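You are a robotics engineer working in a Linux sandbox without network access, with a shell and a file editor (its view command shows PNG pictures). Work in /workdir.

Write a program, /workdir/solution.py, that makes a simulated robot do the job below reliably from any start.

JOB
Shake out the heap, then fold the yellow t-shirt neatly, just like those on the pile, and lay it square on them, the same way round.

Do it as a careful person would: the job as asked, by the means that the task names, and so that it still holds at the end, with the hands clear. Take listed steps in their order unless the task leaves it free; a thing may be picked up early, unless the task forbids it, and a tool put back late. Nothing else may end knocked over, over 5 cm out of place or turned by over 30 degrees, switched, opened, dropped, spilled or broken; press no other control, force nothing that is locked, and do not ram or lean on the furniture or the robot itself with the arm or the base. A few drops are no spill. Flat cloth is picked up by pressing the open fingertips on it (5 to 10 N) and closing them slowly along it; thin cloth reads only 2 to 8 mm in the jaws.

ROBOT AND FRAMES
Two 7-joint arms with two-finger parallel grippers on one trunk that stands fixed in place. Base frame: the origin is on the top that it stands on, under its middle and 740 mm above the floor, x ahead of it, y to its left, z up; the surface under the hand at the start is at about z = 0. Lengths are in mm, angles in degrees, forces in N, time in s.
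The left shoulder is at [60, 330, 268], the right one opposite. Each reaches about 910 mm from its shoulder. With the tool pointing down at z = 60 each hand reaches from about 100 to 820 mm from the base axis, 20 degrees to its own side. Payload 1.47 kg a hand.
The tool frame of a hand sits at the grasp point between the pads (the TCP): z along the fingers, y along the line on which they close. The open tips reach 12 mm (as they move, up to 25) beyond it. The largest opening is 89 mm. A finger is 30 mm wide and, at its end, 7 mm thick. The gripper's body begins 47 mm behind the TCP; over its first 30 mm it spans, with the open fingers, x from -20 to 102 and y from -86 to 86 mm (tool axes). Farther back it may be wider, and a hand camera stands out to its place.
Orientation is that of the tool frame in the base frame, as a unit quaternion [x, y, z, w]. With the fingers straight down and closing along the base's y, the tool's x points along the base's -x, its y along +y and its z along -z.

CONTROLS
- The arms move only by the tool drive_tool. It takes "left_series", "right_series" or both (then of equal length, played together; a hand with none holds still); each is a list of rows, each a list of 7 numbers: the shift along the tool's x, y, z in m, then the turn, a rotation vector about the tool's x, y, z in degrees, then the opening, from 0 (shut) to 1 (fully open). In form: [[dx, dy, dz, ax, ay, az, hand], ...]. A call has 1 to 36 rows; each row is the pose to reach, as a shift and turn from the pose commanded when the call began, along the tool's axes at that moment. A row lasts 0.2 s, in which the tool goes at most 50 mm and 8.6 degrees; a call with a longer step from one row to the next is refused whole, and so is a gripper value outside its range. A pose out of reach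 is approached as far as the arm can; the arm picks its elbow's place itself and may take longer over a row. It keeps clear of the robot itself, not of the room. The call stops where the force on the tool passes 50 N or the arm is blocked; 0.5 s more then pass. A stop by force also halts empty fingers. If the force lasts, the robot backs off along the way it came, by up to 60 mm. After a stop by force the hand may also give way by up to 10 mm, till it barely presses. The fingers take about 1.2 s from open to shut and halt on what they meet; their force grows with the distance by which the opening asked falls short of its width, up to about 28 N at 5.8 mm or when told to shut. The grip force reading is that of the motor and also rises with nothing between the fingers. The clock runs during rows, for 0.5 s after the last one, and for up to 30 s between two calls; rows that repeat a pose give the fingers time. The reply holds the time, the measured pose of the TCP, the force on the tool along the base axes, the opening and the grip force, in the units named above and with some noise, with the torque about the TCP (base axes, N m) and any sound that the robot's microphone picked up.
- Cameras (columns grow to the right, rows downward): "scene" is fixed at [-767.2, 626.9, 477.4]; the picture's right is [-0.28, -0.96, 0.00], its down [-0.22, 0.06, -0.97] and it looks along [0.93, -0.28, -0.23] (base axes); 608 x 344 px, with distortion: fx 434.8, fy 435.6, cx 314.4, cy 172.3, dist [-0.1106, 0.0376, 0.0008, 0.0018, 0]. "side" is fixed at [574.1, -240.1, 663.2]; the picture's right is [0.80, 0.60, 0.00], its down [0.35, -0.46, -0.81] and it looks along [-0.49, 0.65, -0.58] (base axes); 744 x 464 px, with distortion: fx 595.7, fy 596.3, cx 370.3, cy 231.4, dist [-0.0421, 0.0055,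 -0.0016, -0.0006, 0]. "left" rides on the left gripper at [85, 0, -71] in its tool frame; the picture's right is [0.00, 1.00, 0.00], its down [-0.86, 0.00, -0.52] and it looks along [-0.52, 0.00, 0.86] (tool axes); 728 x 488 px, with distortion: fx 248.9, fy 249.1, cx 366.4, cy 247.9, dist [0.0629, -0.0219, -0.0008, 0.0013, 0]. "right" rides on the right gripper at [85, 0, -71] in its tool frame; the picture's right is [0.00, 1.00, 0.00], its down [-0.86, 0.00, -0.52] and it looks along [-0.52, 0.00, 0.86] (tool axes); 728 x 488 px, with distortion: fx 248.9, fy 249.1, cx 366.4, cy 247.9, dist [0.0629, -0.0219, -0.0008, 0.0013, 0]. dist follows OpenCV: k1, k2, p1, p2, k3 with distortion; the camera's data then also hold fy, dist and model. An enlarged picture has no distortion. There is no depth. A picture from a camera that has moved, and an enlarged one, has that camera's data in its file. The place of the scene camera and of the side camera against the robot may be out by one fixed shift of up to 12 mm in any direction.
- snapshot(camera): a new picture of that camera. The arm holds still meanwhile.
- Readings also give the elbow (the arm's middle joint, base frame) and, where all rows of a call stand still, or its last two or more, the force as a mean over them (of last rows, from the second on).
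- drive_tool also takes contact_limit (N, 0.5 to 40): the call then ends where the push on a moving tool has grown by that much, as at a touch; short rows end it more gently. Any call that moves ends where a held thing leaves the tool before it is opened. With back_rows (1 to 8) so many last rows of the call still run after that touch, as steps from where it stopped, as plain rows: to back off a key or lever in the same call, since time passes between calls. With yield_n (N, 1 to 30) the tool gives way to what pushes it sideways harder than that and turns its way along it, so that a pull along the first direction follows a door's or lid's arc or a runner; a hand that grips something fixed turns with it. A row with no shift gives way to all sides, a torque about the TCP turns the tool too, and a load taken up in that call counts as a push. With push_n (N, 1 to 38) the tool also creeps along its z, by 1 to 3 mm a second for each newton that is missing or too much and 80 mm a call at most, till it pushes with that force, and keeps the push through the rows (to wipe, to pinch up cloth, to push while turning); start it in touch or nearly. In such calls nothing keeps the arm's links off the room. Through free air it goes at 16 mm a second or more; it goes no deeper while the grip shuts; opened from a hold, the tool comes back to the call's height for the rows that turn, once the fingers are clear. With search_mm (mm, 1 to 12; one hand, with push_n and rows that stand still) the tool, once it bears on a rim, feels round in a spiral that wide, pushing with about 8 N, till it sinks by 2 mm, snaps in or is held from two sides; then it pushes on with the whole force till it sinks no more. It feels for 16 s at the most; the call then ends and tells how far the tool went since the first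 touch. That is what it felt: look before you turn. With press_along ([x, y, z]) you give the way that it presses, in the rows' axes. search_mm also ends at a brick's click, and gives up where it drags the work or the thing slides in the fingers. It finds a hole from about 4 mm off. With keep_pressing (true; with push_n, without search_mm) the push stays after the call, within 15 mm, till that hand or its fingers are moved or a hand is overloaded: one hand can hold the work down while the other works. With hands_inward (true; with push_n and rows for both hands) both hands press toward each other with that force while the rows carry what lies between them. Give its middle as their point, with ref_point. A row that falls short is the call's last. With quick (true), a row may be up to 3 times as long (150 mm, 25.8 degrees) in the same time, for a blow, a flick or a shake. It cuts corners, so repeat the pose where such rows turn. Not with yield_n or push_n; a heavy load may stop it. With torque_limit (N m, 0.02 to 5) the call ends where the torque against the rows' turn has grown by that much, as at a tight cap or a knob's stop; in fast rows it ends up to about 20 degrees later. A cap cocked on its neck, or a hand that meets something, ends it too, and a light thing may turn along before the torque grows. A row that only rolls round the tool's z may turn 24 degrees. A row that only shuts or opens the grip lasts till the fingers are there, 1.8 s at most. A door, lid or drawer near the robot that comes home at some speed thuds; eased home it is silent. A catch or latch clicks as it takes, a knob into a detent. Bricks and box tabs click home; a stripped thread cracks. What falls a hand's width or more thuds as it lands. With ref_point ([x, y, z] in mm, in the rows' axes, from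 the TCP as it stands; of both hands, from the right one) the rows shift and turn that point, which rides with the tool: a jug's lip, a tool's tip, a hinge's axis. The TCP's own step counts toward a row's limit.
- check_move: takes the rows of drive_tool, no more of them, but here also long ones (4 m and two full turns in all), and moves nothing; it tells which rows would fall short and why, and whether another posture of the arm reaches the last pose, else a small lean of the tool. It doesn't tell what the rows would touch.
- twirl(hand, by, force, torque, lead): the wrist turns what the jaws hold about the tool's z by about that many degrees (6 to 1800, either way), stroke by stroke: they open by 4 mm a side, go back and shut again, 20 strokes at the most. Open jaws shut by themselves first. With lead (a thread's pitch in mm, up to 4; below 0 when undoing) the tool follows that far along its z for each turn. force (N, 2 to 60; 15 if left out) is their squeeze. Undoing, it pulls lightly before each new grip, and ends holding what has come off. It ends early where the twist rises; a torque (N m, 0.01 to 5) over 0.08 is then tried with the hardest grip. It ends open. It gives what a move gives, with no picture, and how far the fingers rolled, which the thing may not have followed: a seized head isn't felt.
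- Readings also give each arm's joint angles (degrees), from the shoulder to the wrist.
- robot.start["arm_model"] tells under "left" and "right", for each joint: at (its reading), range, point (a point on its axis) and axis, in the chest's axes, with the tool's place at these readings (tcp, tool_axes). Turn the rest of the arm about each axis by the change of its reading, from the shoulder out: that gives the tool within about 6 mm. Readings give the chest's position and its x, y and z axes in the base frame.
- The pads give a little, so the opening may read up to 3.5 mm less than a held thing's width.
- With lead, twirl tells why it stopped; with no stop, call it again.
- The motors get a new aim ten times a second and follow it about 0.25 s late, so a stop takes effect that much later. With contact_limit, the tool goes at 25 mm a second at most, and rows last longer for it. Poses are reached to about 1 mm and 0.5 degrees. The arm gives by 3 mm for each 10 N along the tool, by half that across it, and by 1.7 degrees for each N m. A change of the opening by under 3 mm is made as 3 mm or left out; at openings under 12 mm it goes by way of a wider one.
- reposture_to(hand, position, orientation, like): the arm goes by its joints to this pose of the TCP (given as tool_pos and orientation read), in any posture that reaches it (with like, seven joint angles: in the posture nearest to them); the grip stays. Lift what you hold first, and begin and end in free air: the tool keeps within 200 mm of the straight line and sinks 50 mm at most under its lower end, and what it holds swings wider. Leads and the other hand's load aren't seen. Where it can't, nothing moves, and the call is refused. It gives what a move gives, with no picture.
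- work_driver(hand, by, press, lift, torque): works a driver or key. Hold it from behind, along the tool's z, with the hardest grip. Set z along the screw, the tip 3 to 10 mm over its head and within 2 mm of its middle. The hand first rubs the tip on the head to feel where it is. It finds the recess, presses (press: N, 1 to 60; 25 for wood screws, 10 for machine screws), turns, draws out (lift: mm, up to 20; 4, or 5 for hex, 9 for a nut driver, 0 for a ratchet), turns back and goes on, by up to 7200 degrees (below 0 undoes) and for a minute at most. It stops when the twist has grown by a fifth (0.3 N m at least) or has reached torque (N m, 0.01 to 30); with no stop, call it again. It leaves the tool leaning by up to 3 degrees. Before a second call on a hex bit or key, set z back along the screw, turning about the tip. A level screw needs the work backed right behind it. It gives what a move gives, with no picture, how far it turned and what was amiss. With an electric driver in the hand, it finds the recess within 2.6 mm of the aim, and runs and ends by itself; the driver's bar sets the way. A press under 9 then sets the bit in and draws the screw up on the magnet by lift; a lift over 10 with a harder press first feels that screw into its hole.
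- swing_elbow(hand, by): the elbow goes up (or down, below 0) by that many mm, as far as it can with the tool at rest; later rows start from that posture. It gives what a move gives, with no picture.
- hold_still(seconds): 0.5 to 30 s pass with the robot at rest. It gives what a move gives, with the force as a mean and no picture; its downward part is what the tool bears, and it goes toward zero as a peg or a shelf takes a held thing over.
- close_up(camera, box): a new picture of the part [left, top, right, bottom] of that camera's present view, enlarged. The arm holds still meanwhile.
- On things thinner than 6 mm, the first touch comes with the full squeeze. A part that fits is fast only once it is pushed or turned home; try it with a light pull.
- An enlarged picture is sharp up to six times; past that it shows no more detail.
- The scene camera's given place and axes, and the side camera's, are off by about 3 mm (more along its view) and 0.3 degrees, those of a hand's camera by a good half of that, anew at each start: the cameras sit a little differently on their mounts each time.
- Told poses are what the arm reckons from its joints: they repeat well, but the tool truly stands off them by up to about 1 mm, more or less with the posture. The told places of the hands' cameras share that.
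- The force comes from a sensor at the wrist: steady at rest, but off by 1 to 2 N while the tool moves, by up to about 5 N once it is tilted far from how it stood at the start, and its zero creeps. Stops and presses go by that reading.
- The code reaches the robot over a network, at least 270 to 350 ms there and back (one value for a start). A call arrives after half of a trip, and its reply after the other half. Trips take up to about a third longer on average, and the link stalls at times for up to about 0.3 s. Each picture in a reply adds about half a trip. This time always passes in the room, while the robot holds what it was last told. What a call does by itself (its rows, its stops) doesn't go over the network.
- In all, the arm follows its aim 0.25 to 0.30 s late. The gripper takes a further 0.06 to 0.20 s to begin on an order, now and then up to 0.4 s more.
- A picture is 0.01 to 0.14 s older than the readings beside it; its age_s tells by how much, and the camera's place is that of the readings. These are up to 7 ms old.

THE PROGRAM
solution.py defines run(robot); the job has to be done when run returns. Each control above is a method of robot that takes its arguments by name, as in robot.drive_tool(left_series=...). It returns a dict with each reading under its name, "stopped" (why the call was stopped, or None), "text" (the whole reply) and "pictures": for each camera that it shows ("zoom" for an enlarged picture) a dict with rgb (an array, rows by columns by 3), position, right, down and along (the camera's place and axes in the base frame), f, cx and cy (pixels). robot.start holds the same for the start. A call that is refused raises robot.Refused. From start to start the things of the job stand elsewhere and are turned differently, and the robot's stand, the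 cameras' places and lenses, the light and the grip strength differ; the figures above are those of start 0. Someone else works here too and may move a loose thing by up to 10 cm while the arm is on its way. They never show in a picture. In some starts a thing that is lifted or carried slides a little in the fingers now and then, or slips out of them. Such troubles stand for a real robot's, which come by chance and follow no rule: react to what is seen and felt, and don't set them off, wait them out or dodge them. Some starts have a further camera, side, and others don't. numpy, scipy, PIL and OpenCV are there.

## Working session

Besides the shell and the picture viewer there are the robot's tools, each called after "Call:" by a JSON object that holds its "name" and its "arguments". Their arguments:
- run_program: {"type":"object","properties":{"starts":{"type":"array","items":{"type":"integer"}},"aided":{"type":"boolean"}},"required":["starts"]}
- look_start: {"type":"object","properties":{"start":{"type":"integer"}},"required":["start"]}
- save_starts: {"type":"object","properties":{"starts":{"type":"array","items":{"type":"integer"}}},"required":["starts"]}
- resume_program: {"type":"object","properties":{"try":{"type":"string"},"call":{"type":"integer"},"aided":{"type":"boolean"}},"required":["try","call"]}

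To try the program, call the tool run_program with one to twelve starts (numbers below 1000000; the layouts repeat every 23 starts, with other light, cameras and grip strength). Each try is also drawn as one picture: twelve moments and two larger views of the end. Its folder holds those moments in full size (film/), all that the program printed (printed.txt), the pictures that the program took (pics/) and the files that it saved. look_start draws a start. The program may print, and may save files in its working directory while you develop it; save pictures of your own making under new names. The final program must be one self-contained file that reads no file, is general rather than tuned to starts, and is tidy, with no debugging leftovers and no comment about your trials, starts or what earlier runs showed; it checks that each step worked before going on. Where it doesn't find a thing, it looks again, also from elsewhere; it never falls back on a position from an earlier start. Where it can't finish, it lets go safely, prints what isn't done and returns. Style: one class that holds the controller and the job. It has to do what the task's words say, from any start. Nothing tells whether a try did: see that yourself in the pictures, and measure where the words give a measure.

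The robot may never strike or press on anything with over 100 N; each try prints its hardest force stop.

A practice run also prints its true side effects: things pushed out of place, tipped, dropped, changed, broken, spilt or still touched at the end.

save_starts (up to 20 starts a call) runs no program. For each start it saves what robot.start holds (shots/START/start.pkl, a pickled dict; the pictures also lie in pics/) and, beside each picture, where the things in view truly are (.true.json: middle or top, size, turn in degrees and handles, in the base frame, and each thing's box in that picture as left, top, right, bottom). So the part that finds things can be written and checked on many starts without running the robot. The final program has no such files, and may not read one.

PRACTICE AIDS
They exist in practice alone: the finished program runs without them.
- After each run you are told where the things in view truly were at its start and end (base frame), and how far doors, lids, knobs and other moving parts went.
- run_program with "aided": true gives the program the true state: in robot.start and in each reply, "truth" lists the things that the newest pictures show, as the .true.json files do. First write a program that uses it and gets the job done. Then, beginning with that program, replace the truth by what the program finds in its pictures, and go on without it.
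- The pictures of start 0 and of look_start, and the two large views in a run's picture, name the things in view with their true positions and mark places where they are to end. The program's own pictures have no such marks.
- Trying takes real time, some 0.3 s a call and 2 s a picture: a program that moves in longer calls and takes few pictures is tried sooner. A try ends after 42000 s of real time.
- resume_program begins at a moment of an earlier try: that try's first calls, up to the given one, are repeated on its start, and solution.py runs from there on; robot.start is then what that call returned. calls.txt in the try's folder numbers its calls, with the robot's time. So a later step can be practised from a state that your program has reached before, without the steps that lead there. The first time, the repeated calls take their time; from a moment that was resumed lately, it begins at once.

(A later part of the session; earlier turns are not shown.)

Call:
{"name": "run_program", "arguments": {"starts": [17,22,8,13,16,11,15,18,20,21,1,9], "aided": true}}

```text
start 17: the program ran to its end; ended at 739 s after 304 calls; force stops 2, the hardest at 50 N; side effects: cs shirt is still touched; picture: runs/045_start17/film.png
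truly, at the start (base frame, mm): yellow t-shirt middle [261.0, 304.0, 28.0], its own corners (two of the hem, then the upper outer ends) [[196.0, 300.0, 2.0], [251.0, 227.0, 2.0], [289.0, 211.0, 1.0], [193.0, 367.0, 1.0]], the middle of its top edge [363.0, 316.0, 2.0], 20% lying open; address label middle [495.0, 90.0, 75.0], turned -90.0 degrees; label feeder middle [521.0, 90.0, 38.0], turned -90.0 degrees; folded yellow t-shirt middle [329.0, 574.0, 31.0], turned -80.0 degrees; brown carton left top flap middle [382.0, -75.0, 8.0], turned to 0.0 degrees (shut 90.0, open 0.0); brown carton front top flap middle [386.0, -105.0, 2.0], turned to 0.0 degrees (shut 90.0, open 0.0); folded yellow t-shirt middle [335.0, 579.0, 10.0], turned -80.0 degrees; brown carton left wall middle [295.0, -75.0, 8.0], turned to 2.0 degrees (shut 90.0, open 0.0); brown carton middle [295.0, -105.0, 2.0], turned -90.0 degrees; brown carton left bottom flap middle [208.0, -75.0, 8.0], turned to 0.0 degrees (shut 90.0, open 0.0); brown carton back top flap middle [386.0, -265.0, 11.0], turned to 0.0 degrees (shut 90.0, open 0.0); brown carton front bottom flap middle [204.0, -105.0, 2.0], turned to 0.0 degrees (shut 90.0, open 0.0); brown carton back wall middle [295.0, -265.0, 11.0], turned to 178.0 degrees (shut 90.0, open 0.0)
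truly, at the end (base frame, mm): yellow t-shirt middle [392.0, 279.0, 9.0], its own corners (two of the hem, then the upper outer ends) [[563.0, 426.0, 4.0], [600.0, 303.0, 8.0], [319.0, 213.0, 20.0], [300.0, 302.0, 19.0]], the middle of its top edge [227.0, 204.0, 2.0], 54% lying open; address label middle [495.0, 90.0, 75.0], turned -90.0 degrees; label feeder middle [521.0, 90.0, 38.0], turned -90.0 degrees; brown carton left wall middle [295.0, -75.0, 8.0], turned to 2.0 degrees (shut 90.0, open 0.0); brown carton left top flap middle [382.0, -75.0, 8.0], turned to 0.0 degrees (shut 90.0, open 0.0); brown carton left bottom flap middle [208.0, -75.0, 8.0], turned to 0.0 degrees (shut 90.0, open 0.0); brown carton middle [295.0, -105.0, 2.0], turned -90.0 degrees; brown carton front top flap middle [386.0, -105.0, 2.0], turned to 0.0 degrees (shut 90.0, open 0.0); brown carton front bottom flap middle [204.0, -105.0, 2.0], turned to 0.0 degrees (shut 90.0, open 0.0); folded yellow t-shirt middle [328.0, 582.0, 31.0], turned -83.0 degrees; folded yellow t-shirt middle [335.0, 587.0, 10.0], turned -82.0 degrees; brown carton back wall middle [295.0, -265.0, 11.0], turned to 178.0 degrees (shut 90.0, open 0.0); brown carton back top flap middle [386.0, -265.0, 11.0], turned to 0.0 degrees (shut 90.0, open 0.0); brown carton back bottom flap middle [204.0, -265.0, 11.0], turned to 0.0 degrees (shut 90.0, open 0.0)
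truly, parts that move: brown carton left top flap turns from 90 (shut) to 0 (open) degrees: 0 at the start, 0 to 0 on the way, 0 at the end; brown carton front top flap turns from 90 (shut) to 0 (open) degrees: 0 at the start, 0 to 0 on the way, 0 at the end; brown carton left wall turns from 90 (shut) to 0 (open) degrees: 2 at the start, 2 to 2 on the way, 2 at the end; brown carton left bottom flap turns from 90 (shut) to 0 (open) degrees: 0 at the start, 0 to 0 on the way, 0 at the end; brown carton back top flap turns from 90 (shut) to 0 (open) degrees: 0 at the start, 0 to 0 on the way, 0 at the end; brown carton front bottom flap turns from 90 (shut) to 0 (open) degrees: 0 at the start, 0 to 0 on the way, 0 at the end; brown carton back wall turns from 90 (shut) to 0 (open) degrees: 178 at the start, 178 to 178 on the way, 178 at the end; brown carton back bottom flap turns from 90 (shut) to 0 (open) degrees: 0 at the start, 0 to 0 on the way, 0 at the end
Setback: stopped in row 4 (left hand): the force on the tool passed its limit at 50 N (the readings are from after the stop); the commanded pose is now the measured one.
Setback: stopped in row 4 (left hand): the force on the tool passed its limit at 50 N (the readings are from after the stop); the commanded pose is now the measured one.
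Setback: the hands would meet.
Setback: the hands would meet.
Setback: the hands would meet.
Setback: the hands would meet.
<run_path>.ShirtFolder.Setback: the hands could not be freed

start 22: the program ran to its end; ended at 560 s after 234 calls; force stops 0; side effects: none; picture: runs/045_start22/film.png
truly, at the start (base frame, mm): yellow t-shirt middle [340.0, 347.0, 28.0], its own corners (two of the hem, then the upper outer ends) [[280.0, 374.0, 2.0], [295.0, 283.0, 2.0], [322.0, 252.0, 1.0], [308.0, 434.0, 1.0]], the middle of its top edge [436.0, 311.0, 2.0], 20% lying open; address label middle [495.0, 90.0, 75.0], turned -90.0 degrees; label feeder middle [521.0, 90.0, 38.0], turned -90.0 degrees; brown carton left top flap middle [382.0, -75.0, 8.0], turned to 0.0 degrees (shut 90.0, open 0.0); brown carton front top flap middle [386.0, -105.0, 2.0], turned to 0.0 degrees (shut 90.0, open 0.0); brown carton left wall middle [295.0, -75.0, 8.0], turned to 2.0 degrees (shut 90.0, open 0.0); brown carton middle [295.0, -105.0, 2.0], turned -90.0 degrees; folded yellow t-shirt middle [208.0, 573.0, 31.0], turned -83.0 degrees; brown carton left bottom flap middle [208.0, -75.0, 8.0], turned to 0.0 degrees (shut 90.0, open 0.0); folded yellow t-shirt middle [214.0, 577.0, 10.0], turned -83.0 degrees; brown carton front bottom flap middle [204.0, -105.0, 2.0], turned to 0.0 degrees (shut 90.0, open 0.0); brown carton back top flap middle [386.0, -265.0, 11.0], turned to 0.0 degrees (shut 90.0, open 0.0)
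truly, at the end (base frame, mm): yellow t-shirt middle [197.0, 575.0, 49.0], its own corners (two of the hem, then the upper outer ends) [[317.0, 598.0, 63.0], [264.0, 478.0, 23.0], [263.0, 478.0, 36.0], [188.0, 698.0, 1.0]], the middle of its top edge [298.0, 612.0, 67.0], 32% lying open; brown carton back top flap middle [386.0, -265.0, 11.0], turned to 0.0 degrees (shut 90.0, open 0.0); brown carton back wall middle [295.0, -265.0, 11.0], turned to 178.0 degrees (shut 90.0, open 0.0); brown carton back bottom flap middle [204.0, -265.0, 11.0], turned to 0.0 degrees (shut 90.0, open 0.0); brown carton right bottom flap middle [208.0, -295.0, 5.0], turned to -0.0 degrees (shut 90.0, open 0.0); folded yellow t-shirt middle [198.0, 581.0, 31.0], turned -81.0 degrees; brown carton front top flap middle [386.0, -105.0, 2.0], turned to 0.0 degrees (shut 90.0, open 0.0); brown carton middle [295.0, -105.0, 2.0], turned -90.0 degrees; brown carton left top flap middle [382.0, -75.0, 8.0], turned to 0.0 degrees (shut 90.0, open 0.0); brown carton left wall middle [295.0, -75.0, 8.0], turned to 2.0 degrees (shut 90.0, open 0.0); folded yellow t-shirt middle [204.0, 586.0, 10.0], turned -82.0 degrees; brown carton front bottom flap middle [204.0, -105.0, 2.0], turned to 0.0 degrees (shut 90.0, open 0.0); brown carton left bottom flap middle [208.0, -75.0, 8.0], turned to 0.0 degrees (shut 90.0, open 0.0)
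truly, parts that move: brown carton left top flap turns from 90 (shut) to 0 (open) degrees: 0 at the start, 0 to 0 on the way, 0 at the end; brown carton front top flap turns from 90 (shut) to 0 (open) degrees: 0 at the start, 0 to 0 on the way, 0 at the end; brown carton left wall turns from 90 (shut) to 0 (open) degrees: 2 at the start, 2 to 2 on the way, 2 at the end; brown carton left bottom flap turns from 90 (shut) to 0 (open) degrees: 0 at the start, 0 to 0 on the way, 0 at the end; brown carton front bottom flap turns from 90 (shut) to 0 (open) degrees: 0 at the start, 0 to 0 on the way, 0 at the end; brown carton back top flap turns from 90 (shut) to 0 (open) degrees: 0 at the start, 0 to 0 on the way, 0 at the end; brown carton back wall turns from 90 (shut) to 0 (open) degrees: 178 at the start, 178 to 178 on the way, 178 at the end; brown carton back bottom flap turns from 90 (shut) to 0 (open) degrees: 0 at the start, 0 to 0 on the way, 0 at the end
Setback: reposture_to was refused: it found no way there; nothing moved.
<run_path>.ShirtFolder.Setback: the shirt does not lie square on the pile

start 8: the program ran to its end; ended at 636 s after 267 calls; force stops 1, the hardest at 55 N; side effects: cs shirt is still touched; picture: runs/045_start8/film.png
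truly, at the start (base frame, mm): yellow t-shirt middle [315.0, 195.0, 28.0], its own corners (two of the hem, then the upper outer ends) [[254.0, 219.0, 2.0], [273.0, 129.0, 2.0], [301.0, 99.0, 1.0], [279.0, 281.0, 1.0]], the middle of its top edge [412.0, 164.0, 2.0], 20% lying open; address label middle [495.0, -10.0, 75.0], turned -90.0 degrees; label feeder middle [521.0, -10.0, 38.0], turned -90.0 degrees; folded yellow t-shirt middle [246.0, 481.0, 31.0], turned -94.0 degrees; folded yellow t-shirt middle [251.0, 477.0, 10.0], turned -94.0 degrees; brown carton left top flap middle [382.0, -175.0, 8.0], turned to 0.0 degrees (shut 90.0, open 0.0); brown carton front top flap middle [386.0, -205.0, 2.0], turned to 0.0 degrees (shut 90.0, open 0.0); brown carton left wall middle [295.0, -175.0, 8.0], turned to 2.0 degrees (shut 90.0, open 0.0); brown carton middle [295.0, -205.0, 2.0], turned -90.0 degrees
truly, at the end (base frame, mm): yellow t-shirt middle [427.0, 204.0, 7.0], its own corners (two of the hem, then the upper outer ends) [[631.0, 298.0, 18.0], [630.0, 186.0, 18.0], [361.0, 143.0, 29.0], [341.0, 242.0, 12.0]], the middle of its top edge [240.0, 161.0, 2.0], 52% lying open; address label middle [495.0, -10.0, 75.0], turned -90.0 degrees; folded yellow t-shirt middle [247.0, 483.0, 31.0], turned -92.0 degrees; label feeder middle [521.0, -10.0, 38.0], turned -90.0 degrees; folded yellow t-shirt middle [251.0, 480.0, 10.0], turned -92.0 degrees; brown carton left wall middle [295.0, -175.0, 8.0], turned to 2.0 degrees (shut 90.0, open 0.0); brown carton left bottom flap middle [207.0, -175.0, 8.0], turned to 0.0 degrees (shut 90.0, open 0.0); brown carton left top flap middle [382.0, -175.0, 8.0], turned to 0.0 degrees (shut 90.0, open 0.0); brown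 carton middle [295.0, -205.0, 2.0], turned -90.0 degrees; brown carton front bottom flap middle [204.0, -205.0, 2.0], turned to 0.0 degrees (shut 90.0, open 0.0); brown carton front top flap middle [386.0, -205.0, 2.0], turned to 0.0 degrees (shut 90.0, open 0.0)
truly, parts that move: brown carton left top flap turns from 90 (shut) to 0 (open) degrees: 0 at the start, 0 to 0 on the way, 0 at the end; brown carton front top flap turns from 90 (shut) to 0 (open) degrees: 0 at the start, 0 to 0 on the way, 0 at the end; brown carton left wall turns from 90 (shut) to 0 (open) degrees: 2 at the start, 2 to 2 on the way, 2 at the end; brown carton back top flap turns from 90 (shut) to 0 (open) degrees: 0 at the start, 0 to 0 on the way, 0 at the end; brown carton back wall turns from 90 (shut) to 0 (open) degrees: 178 at the start, 178 to 178 on the way, 178 at the end; brown carton right top flap turns from 90 (shut) to 0 (open) degrees: -0 at the start, -0 to -0 on the way, -0 at the end; brown carton back bottom flap turns from 90 (shut) to 0 (open) degrees: 0 at the start, 0 to 0 on the way, 0 at the end; brown carton right bottom flap turns from 90 (shut) to 0 (open) degrees: -0 at the start, -0 to -0 on the way, -0 at the end
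Setback: stopped in row 3 (left hand): the force on the tool passed its limit at 55 N (the readings are from after the stop); the commanded pose is now the measured one.
Setback: the hands would meet.
Setback: the hands would meet.
Setback: the hands would meet.
Setback: the hands would meet.
<run_path>.ShirtFolder.Setback: the hands could not be freed

start 13: the program ran to its end; ended at 893 s after 382 calls; force stops 2, the hardest at 84 N; side effects: none; picture: runs/045_start13/film.png
truly, at the start (base frame, mm): yellow t-shirt middle [323.0, 189.0, 28.0], its own corners (two of the hem, then the upper outer ends) [[258.0, 198.0, 2.0], [298.0, 115.0, 2.0], [331.0, 92.0, 1.0], [268.0, 265.0, 1.0]], the middle of its top edge [425.0, 181.0, 2.0], 20% lying open; address label middle [495.0, -10.0, 75.0], turned -90.0 degrees; label feeder middle [521.0, -10.0, 38.0], turned -90.0 degrees; brown carton left top flap middle [382.0, -175.0, 8.0], turned to 0.0 degrees (shut 90.0, open 0.0); folded yellow t-shirt middle [251.0, 484.0, 31.0], turned -95.0 degrees; folded yellow t-shirt middle [255.0, 479.0, 10.0], turned -95.0 degrees; brown carton front top flap middle [386.0, -205.0, 2.0], turned to 0.0 degrees (shut 90.0, open 0.0); brown carton left wall middle [295.0, -175.0, 8.0], turned to 2.0 degrees (shut 90.0, open 0.0); brown carton middle [295.0, -205.0, 2.0], turned -90.0 degrees
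truly, at the end (base frame, mm): yellow t-shirt middle [276.0, 493.0, 49.0], its own corners (two of the hem, then the upper outer ends) [[336.0, 592.0, 21.0], [386.0, 491.0, 29.0], [357.0, 442.0, 54.0], [293.0, 559.0, 57.0]], the middle of its top edge [380.0, 493.0, 42.0], 31% lying open; brown carton back top flap middle [386.0, -365.0, 11.0], turned to 0.0 degrees (shut 90.0, open 0.0); brown carton back wall middle [295.0, -365.0, 11.0], turned to 178.0 degrees (shut 90.0, open 0.0); brown carton front top flap middle [386.0, -205.0, 2.0], turned to 0.0 degrees (shut 90.0, open 0.0); brown carton middle [295.0, -205.0, 2.0], turned -90.0 degrees; brown carton left top flap middle [382.0, -175.0, 8.0], turned to 0.0 degrees (shut 90.0, open 0.0); brown carton left wall middle [295.0, -175.0, 8.0], turned to 2.0 degrees (shut 90.0, open 0.0); brown carton back bottom flap middle [204.0, -365.0, 11.0], turned to 0.0 degrees (shut 90.0, open 0.0); brown carton front bottom flap middle [204.0, -205.0, 2.0], turned to 0.0 degrees (shut 90.0, open 0.0); brown carton left bottom flap middle [207.0, -175.0, 8.0], turned to 0.0 degrees (shut 90.0, open 0.0); folded yellow t-shirt middle [250.0, 484.0, 31.0], turned -96.0 degrees; folded yellow t-shirt middle [254.0, 479.0, 10.0], turned -96.0 degrees; address label middle [495.0, -10.0, 75.0], turned -90.0 degrees; label feeder middle [521.0, -10.0, 38.0], turned -90.0 degrees
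truly, parts that move: brown carton left top flap turns from 90 (shut) to 0 (open) degrees: 0 at the start, 0 to 0 on the way, 0 at the end; brown carton front top flap turns from 90 (shut) to 0 (open) degrees: 0 at the start, 0 to 0 on the way, 0 at the end; brown carton left wall turns from 90 (shut) to 0 (open) degrees: 2 at the start, 2 to 2 on the way, 2 at the end; brown carton back top flap turns from 90 (shut) to 0 (open) degrees: 0 at the start, 0 to 0 on the way, 0 at the end; brown carton back wall turns from 90 (shut) to 0 (open) degrees: 178 at the start, 178 to 178 on the way, 178 at the end; brown carton back bottom flap turns from 90 (shut) to 0 (open) degrees: 0 at the start, 0 to 0 on the way, 0 at the end; brown carton front bottom flap turns from 90 (shut) to 0 (open) degrees: 0 at the start, 0 to 0 on the way, 0 at the end; brown carton left bottom flap turns from 90 (shut) to 0 (open) degrees: 0 at the start, 0 to 0 on the way, 0 at the end
Setback: stopped in row 4 (left hand): the force on the tool passed its limit at 50 N (the readings are from after the stop); the commanded pose is now the measured one.
Setback: stopped in row 3 (left hand): the force on the tool passed its limit at 84 N (the readings are from after the stop); the commanded pose is now the measured one.
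<run_path>.ShirtFolder.Setback: the shirt does not lie square on the pile

start 16: the program ran to its end; ended at 914 s after 390 calls; force stops 0; side effects: none; picture: runs/045_start16/film.png
truly, at the start (base frame, mm): yellow t-shirt middle [268.0, 178.0, 28.0], its own corners (two of the hem, then the upper outer ends) [[204.0, 194.0, 2.0], [236.0, 107.0, 2.0], [267.0, 81.0, 1.0], [221.0, 259.0, 1.0]], the middle of its top edge [369.0, 160.0, 2.0], 20% lying open; address label middle [495.0, -60.0, 75.0], turned -90.0 degrees; folded yellow t-shirt middle [297.0, 431.0, 31.0], turned -87.0 degrees; folded yellow t-shirt middle [304.0, 433.0, 10.0], turned -87.0 degrees; label feeder middle [521.0, -60.0, 38.0], turned -90.0 degrees; brown carton left top flap middle [382.0, -225.0, 8.0], turned to 0.0 degrees (shut 90.0, open 0.0); brown carton left wall middle [295.0, -225.0, 8.0], turned to 2.0 degrees (shut 90.0, open 0.0); brown carton front top flap middle [386.0, -255.0, 2.0], turned to 0.0 degrees (shut 90.0, open 0.0); brown carton middle [295.0, -255.0, 2.0], turned -90.0 degrees; brown carton left bottom flap middle [208.0, -225.0, 8.0], turned to 0.0 degrees (shut 90.0, open 0.0)
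truly, at the end (base frame, mm): yellow t-shirt middle [293.0, 439.0, 53.0], its own corners (two of the hem, then the upper outer ends) [[385.0, 486.0, 44.0], [381.0, 363.0, 52.0], [346.0, 414.0, 47.0], [337.0, 461.0, 65.0]], the middle of its top edge [392.0, 457.0, 43.0], 28% lying open; brown carton left top flap middle [382.0, -225.0, 8.0], turned to 0.0 degrees (shut 90.0, open 0.0); brown carton front top flap middle [386.0, -255.0, 2.0], turned to 0.0 degrees (shut 90.0, open 0.0); brown carton left wall middle [295.0, -225.0, 8.0], turned to 2.0 degrees (shut 90.0, open 0.0); brown carton middle [295.0, -255.0, 2.0], turned -90.0 degrees; brown carton back top flap middle [386.0, -415.0, 11.0], turned to 0.0 degrees (shut 90.0, open 0.0); brown carton back wall middle [295.0, -415.0, 11.0], turned to 178.0 degrees (shut 90.0, open 0.0); brown carton left bottom flap middle [208.0, -225.0, 8.0], turned to 0.0 degrees (shut 90.0, open 0.0); brown carton front bottom flap middle [204.0, -255.0, 2.0], turned to 0.0 degrees (shut 90.0, open 0.0); brown carton back bottom flap middle [204.0, -415.0, 11.0], turned to 0.0 degrees (shut 90.0, open 0.0); folded yellow t-shirt middle [302.0, 436.0, 31.0], turned -88.0 degrees; address label middle [495.0, -60.0, 75.0], turned -90.0 degrees; folded yellow t-shirt middle [309.0, 433.0, 10.0], turned -88.0 degrees; label feeder middle [521.0, -60.0, 38.0], turned -90.0 degrees
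truly, parts that move: brown carton left top flap turns from 90 (shut) to 0 (open) degrees: 0 at the start, 0 to 0 on the way, 0 at the end; brown carton left wall turns from 90 (shut) to 0 (open) degrees: 2 at the start, 2 to 2 on the way, 2 at the end; brown carton front top flap turns from 90 (shut) to 0 (open) degrees: 0 at the start, 0 to 0 on the way, 0 at the end; brown carton left bottom flap turns from 90 (shut) to 0 (open) degrees: 0 at the start, 0 to 0 on the way, 0 at the end; brown carton back top flap turns from 90 (shut) to 0 (open) degrees: 0 at the start, 0 to 0 on the way, 0 at the end; brown carton back wall turns from 90 (shut) to 0 (open) degrees: 178 at the start, 178 to 178 on the way, 178 at the end; brown carton front bottom flap turns from 90 (shut) to 0 (open) degrees: 0 at the start, 0 to 0 on the way, 0 at the end; brown carton back bottom flap turns from 90 (shut) to 0 (open) degrees: 0 at the start, 0 to 0 on the way, 0 at the end
Setback: the folded shirt does not show its print.

start 11: the program ran to its end; ended at 909 s after 376 calls; force stops 0; side effects: none; picture: runs/045_start11/film.png
truly, at the start (base frame, mm): yellow t-shirt middle [230.0, 109.0, 28.0], its own corners (two of the hem, then the upper outer ends) [[167.0, 128.0, 2.0], [195.0, 40.0, 2.0], [225.0, 13.0, 1.0], [187.0, 192.0, 1.0]], the middle of its top edge [330.0, 87.0, 2.0], 21% lying open; folded yellow t-shirt middle [282.0, 375.0, 31.0], turned -85.0 degrees; address label middle [495.0, -110.0, 75.0], turned -90.0 degrees; folded yellow t-shirt middle [289.0, 378.0, 10.0], turned -85.0 degrees; label feeder middle [521.0, -110.0, 38.0], turned -90.0 degrees; brown carton left top flap middle [382.0, -275.0, 8.0], turned to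 0.0 degrees (shut 90.0, open 0.0)
truly, at the end (base frame, mm): yellow t-shirt middle [319.0, 74.0, 14.0], its own corners (two of the hem, then the upper outer ends) [[445.0, 142.0, 8.0], [449.0, 22.0, 19.0], [331.0, 44.0, 5.0], [317.0, 147.0, 10.0]], the middle of its top edge [383.0, 88.0, 12.0], 33% lying open; brown carton left top flap middle [382.0, -275.0, 8.0], turned to 0.0 degrees (shut 90.0, open 0.0); brown carton left wall middle [295.0, -275.0, 8.0], turned to 2.0 degrees (shut 90.0, open 0.0); brown carton front top flap middle [386.0, -305.0, 2.0], turned to 0.0 degrees (shut 90.0, open 0.0); brown carton middle [295.0, -305.0, 2.0], turned -90.0 degrees; address label middle [495.0, -110.0, 75.0], turned -90.0 degrees; brown carton left bottom flap middle [207.0, -275.0, 8.0], turned to 0.0 degrees (shut 90.0, open 0.0); brown carton front bottom flap middle [204.0, -305.0, 2.0], turned to 0.0 degrees (shut 90.0, open 0.0); brown carton back top flap middle [386.0, -465.0, 11.0], turned to 0.0 degrees (shut 90.0, open 0.0); brown carton back wall middle [295.0, -465.0, 11.0], turned to 178.0 degrees (shut 90.0, open 0.0); brown carton back bottom flap middle [203.0, -465.0, 11.0], turned to 0.0 degrees (shut 90.0, open 0.0); label feeder middle [521.0, -110.0, 38.0], turned -90.0 degrees
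truly, parts that move: brown carton left top flap turns from 90 (shut) to 0 (open) degrees: 0 at the start, 0 to 0 on the way, 0 at the end; brown carton left wall turns from 90 (shut) to 0 (open) degrees: 2 at the start, 2 to 2 on the way, 2 at the end; brown carton front top flap turns from 90 (shut) to 0 (open) degrees: 0 at the start, 0 to 0 on the way, 0 at the end; brown carton left bottom flap turns from 90 (shut) to 0 (open) degrees: 0 at the start, 0 to 0 on the way, 0 at the end; brown carton front bottom flap turns from 90 (shut) to 0 (open) degrees: 0 at the start, 0 to 0 on the way, 0 at the end; brown carton back top flap turns from 90 (shut) to 0 (open) degrees: 0 at the start, 0 to 0 on the way, 0 at the end; brown carton back wall turns from 90 (shut) to 0 (open) degrees: 178 at the start, 178 to 178 on the way, 178 at the end; brown carton back bottom flap turns from 90 (shut) to 0 (open) degrees: 0 at the start, 0 to 0 on the way, 0 at the end
Setback: the folded shirt does not show its print.
KeyError: 'cap'

start 15: the program ran to its end; ended at 915 s after 377 calls; force stops 2, the hardest at 115 N; side effects: none; picture: runs/045_start15/film.png
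truly, at the start (base frame, mm): yellow t-shirt middle [226.0, 111.0, 28.0], its own corners (two of the hem, then the upper outer ends) [[163.0, 128.0, 2.0], [193.0, 41.0, 2.0], [224.0, 14.0, 1.0], [181.0, 193.0, 1.0]], the middle of its top edge [326.0, 92.0, 2.0], 20% lying open; address label middle [495.0, -110.0, 75.0], turned -90.0 degrees; label feeder middle [521.0, -110.0, 38.0], turned -90.0 degrees; folded yellow t-shirt middle [325.0, 370.0, 31.0], turned -87.0 degrees; folded yellow t-shirt middle [332.0, 372.0, 10.0], turned -87.0 degrees; brown carton left top flap middle [382.0, -275.0, 8.0], turned to 0.0 degrees (shut 90.0, open 0.0); brown carton front top flap middle [386.0, -305.0, 2.0], turned to 0.0 degrees (shut 90.0, open 0.0); brown carton left wall middle [295.0, -275.0, 8.0], turned to 2.0 degrees (shut 90.0, open 0.0); brown carton middle [295.0, -305.0, 2.0], turned -90.0 degrees
truly, at the end (base frame, mm): yellow t-shirt middle [432.0, 87.0, 7.0], its own corners (two of the hem, then the upper outer ends) [[639.0, 9.0, 3.0], [557.0, 296.0, 1.0], [274.0, 243.0, 1.0], [407.0, -74.0, 5.0]], the middle of its top edge [257.0, 3.0, 2.0], 81% lying open; brown carton left top flap middle [382.0, -275.0, 8.0], turned to 0.0 degrees (shut 90.0, open 0.0); brown carton left wall middle [295.0, -275.0, 8.0], turned to 2.0 degrees (shut 90.0, open 0.0); brown carton front top flap middle [386.0, -305.0, 2.0], turned to 0.0 degrees (shut 90.0, open 0.0); brown carton middle [295.0, -305.0, 2.0], turned -90.0 degrees; address label middle [495.0, -110.0, 75.0], turned -90.0 degrees; brown carton left bottom flap middle [207.0, -275.0, 8.0], turned to 0.0 degrees (shut 90.0, open 0.0); brown carton front bottom flap middle [204.0, -305.0,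 2.0], turned to 0.0 degrees (shut 90.0, open 0.0); brown carton back top flap middle [386.0, -465.0, 11.0], turned to 0.0 degrees (shut 90.0, open 0.0); brown carton back wall middle [295.0, -465.0, 11.0], turned to 178.0 degrees (shut 90.0, open 0.0); brown carton back bottom flap middle [203.0, -465.0, 11.0], turned to 0.0 degrees (shut 90.0, open 0.0); label feeder middle [521.0, -110.0, 38.0], turned -90.0 degrees
truly, parts that move: brown carton left top flap turns from 90 (shut) to 0 (open) degrees: 0 at the start, 0 to 0 on the way, 0 at the end; brown carton front top flap turns from 90 (shut) to 0 (open) degrees: 0 at the start, 0 to 0 on the way, 0 at the end; brown carton left wall turns from 90 (shut) to 0 (open) degrees: 2 at the start, 2 to 2 on the way, 2 at the end; brown carton left bottom flap turns from 90 (shut) to 0 (open) degrees: 0 at the start, 0 to 0 on the way, 0 at the end; brown carton front bottom flap turns from 90 (shut) to 0 (open) degrees: 0 at the start, 0 to 0 on the way, 0 at the end; brown carton back top flap turns from 90 (shut) to 0 (open) degrees: 0 at the start, 0 to 0 on the way, 0 at the end; brown carton back wall turns from 90 (shut) to 0 (open) degrees: 178 at the start, 178 to 178 on the way, 178 at the end; brown carton back bottom flap turns from 90 (shut) to 0 (open) degrees: 0 at the start, 0 to 0 on the way, 0 at the end
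Setback: the left hand fell short.
Setback: the left hand fell short.
KeyError: 'cap'

start 18: the program ran to its end; ended at 719 s after 302 calls; force stops 0; side effects: none; picture: runs/045_start18/film.png
truly, at the start (base frame, mm): yellow t-shirt middle [328.0, 137.0, 28.0], its own corners (two of the hem, then the upper outer ends) [[268.0, 163.0, 2.0], [285.0, 73.0, 2.0], [311.0, 42.0, 1.0], [295.0, 225.0, 1.0]], the middle of its top edge [424.0, 104.0, 2.0], 21% lying open; address label middle [495.0, -110.0, 75.0], turned -90.0 degrees; label feeder middle [521.0, -110.0, 38.0], turned -90.0 degrees; folded yellow t-shirt middle [270.0, 380.0, 31.0], turned -90.0 degrees; folded yellow t-shirt middle [276.0, 379.0, 10.0], turned -90.0 degrees; brown carton left top flap middle [382.0, -275.0, 8.0], turned to 0.0 degrees (shut 90.0, open 0.0); brown carton front top flap middle [386.0, -305.0, 2.0], turned to 0.0 degrees (shut 90.0, open 0.0); brown carton left wall middle [295.0, -275.0, 8.0], turned to 2.0 degrees (shut 90.0, open 0.0)
truly, at the end (base frame, mm): yellow t-shirt middle [367.0, 133.0, 9.0], its own corners (two of the hem, then the upper outer ends) [[212.0, 190.0, 13.0], [298.0, -62.0, 10.0], [517.0, 22.0, 1.0], [413.0, 324.0, 23.0]], the middle of its top edge [505.0, 213.0, 2.0], 70% lying open; folded yellow t-shirt middle [270.0, 386.0, 31.0], turned -88.0 degrees; brown carton left top flap middle [382.0, -275.0, 8.0], turned to 0.0 degrees (shut 90.0, open 0.0); brown carton left wall middle [295.0, -275.0, 8.0], turned to 2.0 degrees (shut 90.0, open 0.0); brown carton front top flap middle [386.0, -305.0, 2.0], turned to 0.0 degrees (shut 90.0, open 0.0); brown carton middle [295.0, -305.0, 2.0], turned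 -90.0 degrees; folded yellow t-shirt middle [277.0, 384.0, 10.0], turned -89.0 degrees; address label middle [495.0, -110.0, 75.0], turned -90.0 degrees; brown carton left bottom flap middle [208.0, -275.0, 8.0], turned to 0.0 degrees (shut 90.0, open 0.0); brown carton front bottom flap middle [204.0, -305.0, 2.0], turned to 0.0 degrees (shut 90.0, open 0.0); brown carton back top flap middle [386.0, -465.0, 11.0], turned to 0.0 degrees (shut 90.0, open 0.0); brown carton back wall middle [295.0, -465.0, 11.0], turned to 178.0 degrees (shut 90.0, open 0.0); brown carton right top flap middle [382.0, -495.0, 5.0], turned to -0.0 degrees (shut 90.0, open 0.0); brown carton back bottom flap middle [204.0, -465.0, 11.0], turned to 0.0 degrees (shut 90.0, open 0.0); label feeder middle [521.0, -110.0, 38.0], turned -90.0 degrees; brown carton right bottom flap middle [208.0, -495.0, 5.0], turned to -0.0 degrees (shut 90.0, open 0.0)
truly, parts that move: brown carton left top flap turns from 90 (shut) to 0 (open) degrees: 0 at the start, 0 to 0 on the way, 0 at the end; brown carton front top flap turns from 90 (shut) to 0 (open) degrees: 0 at the start, 0 to 0 on the way, 0 at the end; brown carton left wall turns from 90 (shut) to 0 (open) degrees: 2 at the start, 2 to 2 on the way, 2 at the end; brown carton left bottom flap turns from 90 (shut) to 0 (open) degrees: 0 at the start, 0 to 0 on the way, 0 at the end; brown carton front bottom flap turns from 90 (shut) to 0 (open) degrees: 0 at the start, 0 to 0 on the way, 0 at the end; brown carton back top flap turns from 90 (shut) to 0 (open) degrees: 0 at the start, 0 to 0 on the way, 0 at the end; brown carton back wall turns from 90 (shut) to 0 (open) degrees: 178 at the start, 178 to 178 on the way, 178 at the end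; brown carton right top flap turns from 90 (shut) to 0 (open) degrees: -0 at the start, -0 to -0 on the way, -0 at the end
Setback: stopped in row 4 (left hand): the arm was blocked; the commanded pose is now the measured one.
Setback: stopped in row 3 (left hand): the arm was blocked; the commanded pose is now the measured one.
Setback: stopped in row 2 (left hand): the arm was blocked (forearm on something outside); the commanded pose is now the measured one.
Setback: stopped in row 2 (left hand): the arm was blocked (forearm on something outside); the commanded pose is now the measured one.
Setback: stopped in row 2 (left hand): the arm was blocked; the commanded pose is now the measured one.
Setback: stopped in row 2 (left hand): the arm was blocked; the commanded pose is now the measured one.
Setback: the hands could not be freed.
Setback: stopped in row 2 (left hand): the arm was blocked; the commanded pose is now the measured one.
Setback: the right hand fell short.
Setback: the right hand fell short.
Setback: stopped in row 3 (left hand): the arm was blocked (forearm on something outside); the commanded pose is now the measured one.
Setback: stopped in row 2 (left hand): the arm was blocked (forearm on something outside); the commanded pose is now the measured one.
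Setback: stopped in row 2 (left hand): the arm was blocked (forearm on something outside); the commanded pose is now the measured one.
Setback: stopped in row 2 (left hand): the arm was blocked; the commanded pose is now the measured one.
Setback: the hands could not be freed.

start 20: the program ran to its end; ended at 501 s after 225 calls; force stops 1, the hardest at 78 N; side effects: none; picture: runs/045_start20/film.png
truly, at the start (base frame, mm): yellow t-shirt middle [263.0, 87.0, 28.0], its own corners (two of the hem, then the upper outer ends) [[205.0, 117.0, 2.0], [216.0, 26.0, 2.0], [240.0, -7.0, 1.0], [236.0, 176.0, 1.0]], the middle of its top edge [357.0, 47.0, 2.0], 20% lying open; folded yellow t-shirt middle [320.0, 371.0, 31.0], turned -91.0 degrees; folded yellow t-shirt middle [324.0, 370.0, 10.0], turned -91.0 degrees; address label middle [495.0, -110.0, 75.0], turned -90.0 degrees; label feeder middle [521.0, -110.0, 38.0], turned -90.0 degrees; brown carton left top flap middle [382.0, -275.0, 8.0], turned to 0.0 degrees (shut 90.0, open 0.0)
truly, at the end (base frame, mm): yellow t-shirt middle [312.0, 377.0, 52.0], its own corners (two of the hem, then the upper outer ends) [[417.0, 419.0, 46.0], [403.0, 311.0, 52.0], [328.0, 332.0, 53.0], [322.0, 395.0, 58.0]], the middle of its top edge [416.0, 378.0, 49.0], 29% lying open; brown carton left top flap middle [382.0, -275.0, 8.0], turned to 0.0 degrees (shut 90.0, open 0.0); brown carton left wall middle [295.0, -275.0, 8.0], turned to 2.0 degrees (shut 90.0, open 0.0); brown carton front top flap middle [386.0, -305.0, 2.0], turned to 0.0 degrees (shut 90.0, open 0.0); brown carton middle [295.0, -305.0, 2.0], turned -90.0 degrees; address label middle [495.0, -111.0,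 75.0], turned -90.0 degrees; brown carton left bottom flap middle [207.0, -275.0, 8.0], turned to 0.0 degrees (shut 90.0, open 0.0); brown carton front bottom flap middle [204.0, -305.0, 2.0], turned to 0.0 degrees (shut 90.0, open 0.0); brown carton back top flap middle [386.0, -465.0, 11.0], turned to 0.0 degrees (shut 90.0, open 0.0); brown carton back wall middle [295.0, -465.0, 11.0], turned to 178.0 degrees (shut 90.0, open 0.0); folded yellow t-shirt middle [328.0, 372.0, 31.0], turned -90.0 degrees; brown carton back bottom flap middle [203.0, -465.0, 11.0], turned to 0.0 degrees (shut 90.0, open 0.0); label feeder middle [521.0, -111.0, 38.0], turned -90.0 degrees; folded yellow t-shirt middle [333.0, 371.0, 10.0], turned -90.0 degrees
truly, parts that move: brown carton left top flap turns from 90 (shut) to 0 (open) degrees: 0 at the start, 0 to 0 on the way, 0 at the end; brown carton left wall turns from 90 (shut) to 0 (open) degrees: 2 at the start, 2 to 2 on the way, 2 at the end; brown carton front top flap turns from 90 (shut) to 0 (open) degrees: 0 at the start, 0 to 0 on the way, 0 at the end; brown carton left bottom flap turns from 90 (shut) to 0 (open) degrees: 0 at the start, 0 to 0 on the way, 0 at the end; brown carton front bottom flap turns from 90 (shut) to 0 (open) degrees: 0 at the start, 0 to 0 on the way, 0 at the end; brown carton back top flap turns from 90 (shut) to 0 (open) degrees: 0 at the start, 0 to 0 on the way, 0 at the end; brown carton back wall turns from 90 (shut) to 0 (open) degrees: 178 at the start, 178 to 178 on the way, 178 at the end; brown carton back bottom flap turns from 90 (shut) to 0 (open) degrees: 0 at the start, 0 to 0 on the way, 0 at the end
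Setback: stopped in row 4 (left hand): the force on the tool passed its limit at 78 N (the readings are from after the stop); the commanded pose is now the measured one.

start 21: the program ran to its end; ended at 847 s after 355 calls; force stops 0; side effects: none; picture: runs/045_start21/film.png
truly, at the start (base frame, mm): yellow t-shirt middle [293.0, 126.0, 28.0], its own corners (two of the hem, then the upper outer ends) [[231.0, 149.0, 2.0], [252.0, 60.0, 2.0], [281.0, 30.0, 1.0], [255.0, 212.0, 1.0]], the middle of its top edge [390.0, 97.0, 2.0], 21% lying open; address label middle [495.0, -110.0, 75.0], turned -90.0 degrees; folded yellow t-shirt middle [349.0, 379.0, 31.0], turned -96.0 degrees; label feeder middle [521.0, -110.0, 38.0], turned -90.0 degrees; folded yellow t-shirt middle [353.0, 373.0, 10.0], turned -96.0 degrees
truly, at the end (base frame, mm): yellow t-shirt middle [333.0, 389.0, 52.0], its own corners (two of the hem, then the upper outer ends) [[458.0, 423.0, 70.0], [427.0, 292.0, 61.0], [360.0, 387.0, 47.0], [314.0, 462.0, 51.0]], the middle of its top edge [419.0, 387.0, 53.0], 27% lying open; brown carton left top flap middle [382.0, -275.0, 8.0], turned to 0.0 degrees (shut 90.0, open 0.0); brown carton left wall middle [295.0, -275.0, 8.0], turned to 2.0 degrees (shut 90.0, open 0.0); brown carton front top flap middle [386.0, -305.0, 2.0], turned to 0.0 degrees (shut 90.0, open 0.0); brown carton middle [295.0, -305.0, 2.0], turned -90.0 degrees; address label middle [495.0, -110.0, 75.0], turned -90.0 degrees; brown carton left bottom flap middle [207.0, -275.0, 8.0], turned to 0.0 degrees (shut 90.0, open 0.0); brown carton front bottom flap middle [204.0, -305.0, 2.0], turned to 0.0 degrees (shut 90.0, open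 0.0); brown carton back top flap middle [386.0, -465.0, 11.0], turned to 0.0 degrees (shut 90.0, open 0.0); brown carton back wall middle [295.0, -465.0, 11.0], turned to 178.0 degrees (shut 90.0, open 0.0); folded yellow t-shirt middle [354.0, 383.0, 31.0], turned -97.0 degrees; brown carton back bottom flap middle [203.0, -465.0, 11.0], turned to 0.0 degrees (shut 90.0, open 0.0); label feeder middle [521.0, -110.0, 38.0], turned -90.0 degrees; folded yellow t-shirt middle [357.0, 375.0, 10.0], turned -97.0 degrees
truly, parts that move: brown carton left top flap turns from 90 (shut) to 0 (open) degrees: 0 at the start, 0 to 0 on the way, 0 at the end; brown carton left wall turns from 90 (shut) to 0 (open) degrees: 2 at the start, 2 to 2 on the way, 2 at the end; brown carton front top flap turns from 90 (shut) to 0 (open) degrees: 0 at the start, 0 to 0 on the way, 0 at the end; brown carton left bottom flap turns from 90 (shut) to 0 (open) degrees: 0 at the start, 0 to 0 on the way, 0 at the end; brown carton front bottom flap turns from 90 (shut) to 0 (open) degrees: 0 at the start, 0 to 0 on the way, 0 at the end; brown carton back top flap turns from 90 (shut) to 0 (open) degrees: 0 at the start, 0 to 0 on the way, 0 at the end; brown carton back wall turns from 90 (shut) to 0 (open) degrees: 178 at the start, 178 to 178 on the way, 178 at the end; brown carton back bottom flap turns from 90 (shut) to 0 (open) degrees: 0 at the start, 0 to 0 on the way, 0 at the end

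start 1: the program ran to its end; ended at 374 s after 163 calls; force stops 0; side effects: none; picture: runs/045_start1/film.png
truly, at the start (base frame, mm): yellow t-shirt middle [294.0, 294.0, 28.0], its own corners (two of the hem, then the upper outer ends) [[228.0, 300.0, 2.0], [273.0, 220.0, 2.0], [308.0, 199.0, 1.0], [235.0, 367.0, 1.0]], the middle of its top edge [396.0, 293.0, 2.0], 20% lying open; address label middle [495.0, 90.0, 75.0], turned -90.0 degrees; label feeder middle [521.0, 90.0, 38.0], turned -90.0 degrees; brown carton left top flap middle [382.0, -75.0, 8.0], turned to 0.0 degrees (shut 90.0, open 0.0); folded yellow t-shirt middle [231.0, 581.0, 31.0], turned -90.0 degrees; brown carton left wall middle [295.0, -75.0, 8.0], turned to 2.0 degrees (shut 90.0, open 0.0); brown carton front top flap middle [386.0, -105.0, 2.0], turned to 0.0 degrees (shut 90.0, open 0.0); folded yellow t-shirt middle [237.0, 579.0, 10.0], turned -90.0 degrees; brown carton middle [295.0, -105.0, 2.0], turned -90.0 degrees; brown carton left bottom flap middle [208.0, -75.0, 8.0], turned to 0.0 degrees (shut 90.0, open 0.0); brown carton front bottom flap middle [204.0, -105.0, 2.0], turned to 0.0 degrees (shut 90.0, open 0.0); brown carton back top flap middle [386.0, -265.0, 11.0], turned to 0.0 degrees (shut 90.0, open 0.0); brown carton back wall middle [295.0, -265.0, 11.0], turned to 178.0 degrees (shut 90.0, open 0.0)
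truly, at the end (base frame, mm): yellow t-shirt middle [223.0, 589.0, 52.0], its own corners (two of the hem, then the upper outer ends) [[309.0, 638.0, 48.0], [279.0, 520.0, 53.0], [241.0, 606.0, 47.0], [263.0, 645.0, 50.0]], the middle of its top edge [347.0, 584.0, 43.0], 30% lying open; brown carton back top flap middle [386.0, -265.0, 11.0], turned to 0.0 degrees (shut 90.0, open 0.0); brown carton back wall middle [295.0, -265.0, 11.0], turned to 178.0 degrees (shut 90.0, open 0.0); brown carton back bottom flap middle [204.0, -265.0, 11.0], turned to 0.0 degrees (shut 90.0, open 0.0); folded yellow t-shirt middle [237.0, 580.0, 31.0], turned -91.0 degrees; brown carton front top flap middle [386.0, -105.0, 2.0], turned to 0.0 degrees (shut 90.0, open 0.0); brown carton middle [295.0, -105.0, 2.0], turned -90.0 degrees; brown carton left top flap middle [382.0, -75.0, 8.0], turned to 0.0 degrees (shut 90.0, open 0.0); brown carton left wall middle [295.0, -75.0, 8.0], turned to 2.0 degrees (shut 90.0, open 0.0); folded yellow t-shirt middle [241.0, 579.0, 10.0], turned -91.0 degrees; brown carton front bottom flap middle [204.0, -105.0, 2.0], turned to 0.0 degrees (shut 90.0, open 0.0); brown carton left bottom flap middle [208.0, -75.0, 8.0], turned to 0.0 degrees (shut 90.0, open 0.0)
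truly, parts that move: brown carton left top flap turns from 90 (shut) to 0 (open) degrees: 0 at the start, 0 to 0 on the way, 0 at the end; brown carton left wall turns from 90 (shut) to 0 (open) degrees: 2 at the start, 2 to 2 on the way, 2 at the end; brown carton front top flap turns from 90 (shut) to 0 (open) degrees: 0 at the start, 0 to 0 on the way, 0 at the end; brown carton left bottom flap turns from 90 (shut) to 0 (open) degrees: 0 at the start, 0 to 0 on the way, 0 at the end; brown carton front bottom flap turns from 90 (shut) to 0 (open) degrees: 0 at the start, 0 to 0 on the way, 0 at the end; brown carton back top flap turns from 90 (shut) to 0 (open) degrees: 0 at the start, 0 to 0 on the way, 0 at the end; brown carton back wall turns from 90 (shut) to 0 (open) degrees: 178 at the start, 178 to 178 on the way, 178 at the end; brown carton back bottom flap turns from 90 (shut) to 0 (open) degrees: 0 at the start, 0 to 0 on the way, 0 at the end

start 9: the program ran to its end; ended at 245 s after 109 calls; force stops 0; side effects: cs shirt is still touched; picture: runs/045_start9/film.png
truly, at the start (base frame, mm): yellow t-shirt middle [260.0, 129.0, 28.0], its own corners (two of the hem, then the upper outer ends) [[203.0, 163.0, 2.0], [208.0, 71.0, 2.0], [231.0, 37.0, 1.0], [238.0, 220.0, 1.0]], the middle of its top edge [351.0, 83.0, 2.0], 20% lying open; address label middle [495.0, -110.0, 75.0], turned -90.0 degrees; folded yellow t-shirt middle [325.0, 374.0, 31.0], turned -83.0 degrees; folded yellow t-shirt middle [332.0, 378.0, 10.0], turned -83.0 degrees; label feeder middle [521.0, -110.0, 38.0], turned -90.0 degrees; brown carton left top flap middle [382.0, -275.0, 8.0], turned to 0.0 degrees (shut 90.0, open 0.0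); brown carton left wall middle [295.0, -275.0, 8.0], turned to 2.0 degrees (shut 90.0, open 0.0)
truly, at the end (base frame, mm): yellow t-shirt middle [251.0, 164.0, 35.0], its own corners (two of the hem, then the upper outer ends) [[358.0, 23.0, 2.0], [330.0, 135.0, 9.0], [170.0, 248.0, 12.0], [202.0, 233.0, 148.0]], the middle of its top edge [338.0, 256.0, 17.0], 29% lying open; folded yellow t-shirt middle [325.0, 374.0, 31.0], turned -83.0 degrees; folded yellow t-shirt middle [332.0, 378.0, 10.0], turned -83.0 degrees; brown carton left top flap middle [382.0, -275.0, 8.0], turned to 0.0 degrees (shut 90.0, open 0.0); brown carton left wall middle [295.0, -275.0, 8.0], turned to 2.0 degrees (shut 90.0, open 0.0); brown carton front top flap middle [386.0, -305.0, 2.0], turned to 0.0 degrees (shut 90.0, open 0.0); brown carton middle [295.0, -305.0, 2.0], turned -90.0 degrees; address label middle [495.0, -110.0, 75.0], turned -90.0 degrees; brown carton left bottom flap middle [207.0, -275.0, 8.0], turned to 0.0 degrees (shut 90.0, open 0.0); brown carton front bottom flap middle [204.0, -305.0, 2.0], turned to 0.0 degrees (shut 90.0, open 0.0); brown carton back top flap middle [386.0, -465.0, 11.0], turned to 0.0 degrees (shut 90.0, open 0.0); brown carton back wall middle [295.0, -465.0, 11.0], turned to 178.0 degrees (shut 90.0, open 0.0); brown carton back bottom flap middle [203.0, -465.0, 11.0], turned to 0.0 degrees (shut 90.0, open 0.0); label feeder middle [521.0, -110.0, 38.0], turned -90.0 degrees
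truly, parts that move: brown carton left top flap turns from 90 (shut) to 0 (open) degrees: 0 at the start, 0 to 0 on the way, 0 at the end; brown carton left wall turns from 90 (shut) to 0 (open) degrees: 2 at the start, 2 to 2 on the way, 2 at the end; brown carton front top flap turns from 90 (shut) to 0 (open) degrees: 0 at the start, 0 to 0 on the way, 0 at the end; brown carton left bottom flap turns from 90 (shut) to 0 (open) degrees: 0 at the start, 0 to 0 on the way, 0 at the end; brown carton front bottom flap turns from 90 (shut) to 0 (open) degrees: 0 at the start, 0 to 0 on the way, 0 at the end; brown carton back top flap turns from 90 (shut) to 0 (open) degrees: 0 at the start, 0 to 0 on the way, 0 at the end; brown carton back wall turns from 90 (shut) to 0 (open) degrees: 178 at the start, 178 to 178 on the way, 178 at the end; brown carton back bottom flap turns from 90 (shut) to 0 (open) degrees: 0 at the start, 0 to 0 on the way, 0 at the end
Setback: the left hand fell short.
Setback: stopped in row 8 (left hand): the arm was blocked; the commanded pose is now the measured one.
Setback: stopped in row 4 (left hand): the arm was blocked (forearm on something outside); the commanded pose is now the measured one.
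Setback: stopped in row 4 (left hand): the arm was blocked (forearm on something outside); the commanded pose is now the measured one.
Setback: stopped in row 4 (left hand): the arm was blocked (forearm on something outside); the commanded pose is now the measured one.
Setback: the hands could not be freed.
Setback: stopped in row 4 (left hand): the arm was blocked (forearm on something outside); the commanded pose is now the measured one.
Setback: stopped in row 4 (left hand): the arm was blocked (forearm on something outside); the commanded pose is now the measured one.
Setback: stopped in row 4 (left hand): the arm was blocked; the commanded pose is now the measured one.
<run_path>.ShirtFolder.Setback: the hands could not be freed
```

```bash
cd /workdir; cat tools/seq.py | head -20; python3 tools/seq.py 045
```

```text
import sys,re,glob
for d in sorted(glob.glob(f'/workdir/runs/{sys.argv[1]}_start*'),key=lambda d:int(d.split('start')[1])):
    L=open(d+'/log.txt').read().split('\n'); out=[]
    for l in L:
        m=re.search(r'# >> (\w+)',l)
        if m: out.append(m[1].replace('shake_','').replace('by_',''))
        m=re.search(r'open=([\d.]+)',l)
        if m and out and '%' not in out[-1]: out[-1]+=f'{float(m[1])*100:.0f}%'
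        m=re.search(r'# setback (.{0,45})',l)
        if m: out.append('!!'+m[1])
    print(d.split('start')[1],re.findall(r'r(\d+)\]',L[-2])[-1:],' '.join(out))
1 ['3794'] heap30% hem40% pair80% hem90% fold_side70% fold_side50% pat fold_in_half30% stack pat30%
8 ['6112'] heap30% corner40% pair50% pair !!stopped in row 3 (left hand): the force on th set_down50% corner40% pair50% pair50% hem90% turn_over80% pair40% corner40% pair50% hem90% fold_side70% fold_side50% pat fold_in_half !!the hands would meet  set_down set_down set_down
9 ['3097'] heap30% corner30% corner !!the left hand fell short  set_down30% pair30% pair !!stopped in row 8 (left hand): the arm was blo set_down set_down set_down !!the hands could not be freed  set_down set_down set_down
11 ['8660'] heap30% corner40% pair50% pair50% hem90% turn_over80% pair40% corner30% pair50% corner40% pair50% corner40% pair50% pair60% hem90% turn_over80% hem80% pair90% fold_side70% fold_side60% pat fold_in_half30% !!the folded shirt does not show its print  set_down30%
13 ['8056'] heap30% corner30% pair !!stopped in row 4 (left hand): the force on th set_down30% corner30% corner30% pair50% hem70% hem70% corner40% pair50% pair70% pair60% corner30% pair40% pair70% hem !!stopped in row 3 (left hand): the force on th set_down70% pair70% hem90% fold_side70% fold_side50% pat fold_in_half20% stack pat30%
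15 ['8702'] heap30% corner30% pair50% pair50% hem90% turn_over90% hem90% pair90% hem90% pair90% hem90% pair90% hem90% hem90% corner30% corner30% corner40% pair50% hem80% turn_over !!the left hand fell short  set_down80% hem80% turn_over !!the left hand fell short  set_down80% hem80%
16 ['8603'] heap30% corner30% pair50% hem80% hem80% corner30% pair60% hem80% turn_over80% fold_side70% fold_side60% pat fold_in_half30% !!the folded shirt does not show its print  set_down30% corner30% pair50% hem80% turn_over80% hem90% fold_side70% fold_side50% pat fold_in_half30% stack pat30%
17 ['6646'] heap30% corner40% pair50% pair50% hem90% turn_over !!stopped in row 4 (left hand): the force on th set_down90% turn_over !!stopped in row 4 (left hand): the force on th set_down90% turn_over80% pair60% hem70% pair70% hem70% pair70% hem80% pair80% fold_side70% fold_side50% pat fold_in_half !!the hands would meet  set_down set_down set_down
18 ['7001'] heap30% pair !!stopped in row 4 (left hand): the arm was blo set_down set_down50% hem60% hem60% pair70% pair60% pair50% pair !!stopped in row 2 (left hand): the arm was blo set_down set_down set_down !!the hands could not be freed  set_down set_down50% hem80% fold_side70% fold_side !!the right hand fell short  set_down set_down70% corner30% corner20% corner30% corner30% pair70% hem !!stopped in row 3 (left hand): the arm was blo set_down set_down set_down !!the hands could not be freed  set_down
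20 ['4988'] heap30% corner40% pair50% pair80% hem !!stopped in row 4 (left hand): the force on th set_down80% pair50% hem90% turn_over80% fold_side70% fold_side60% pat fold_in_half30% stack pat30%
21 ['8149'] heap30% corner40% pair50% pair60% hem70% hem80% pair80% pair50% corner40% pair50% pair50% corner30% pair60% pair50% hem90% fold_side70% fold_side50% pat fold_in_half30% stack pat30%
22 ['5457'] heap30% corner40% pair !!reposture_to was refused: it found no way the set_down40% corner40% pair50% hem80% hem80% turn_over80% hem90% fold_side70% fold_side50% pat fold_in_half30% stack pat30%
```

```bash
cd /workdir && for s in 17 8 13 20; do echo "== $s"; grep -B3 "!!.*force" runs/045_start$s/log.txt | cut -c1-175; done
```

```text
== 17
== 8
== 13
== 20
```

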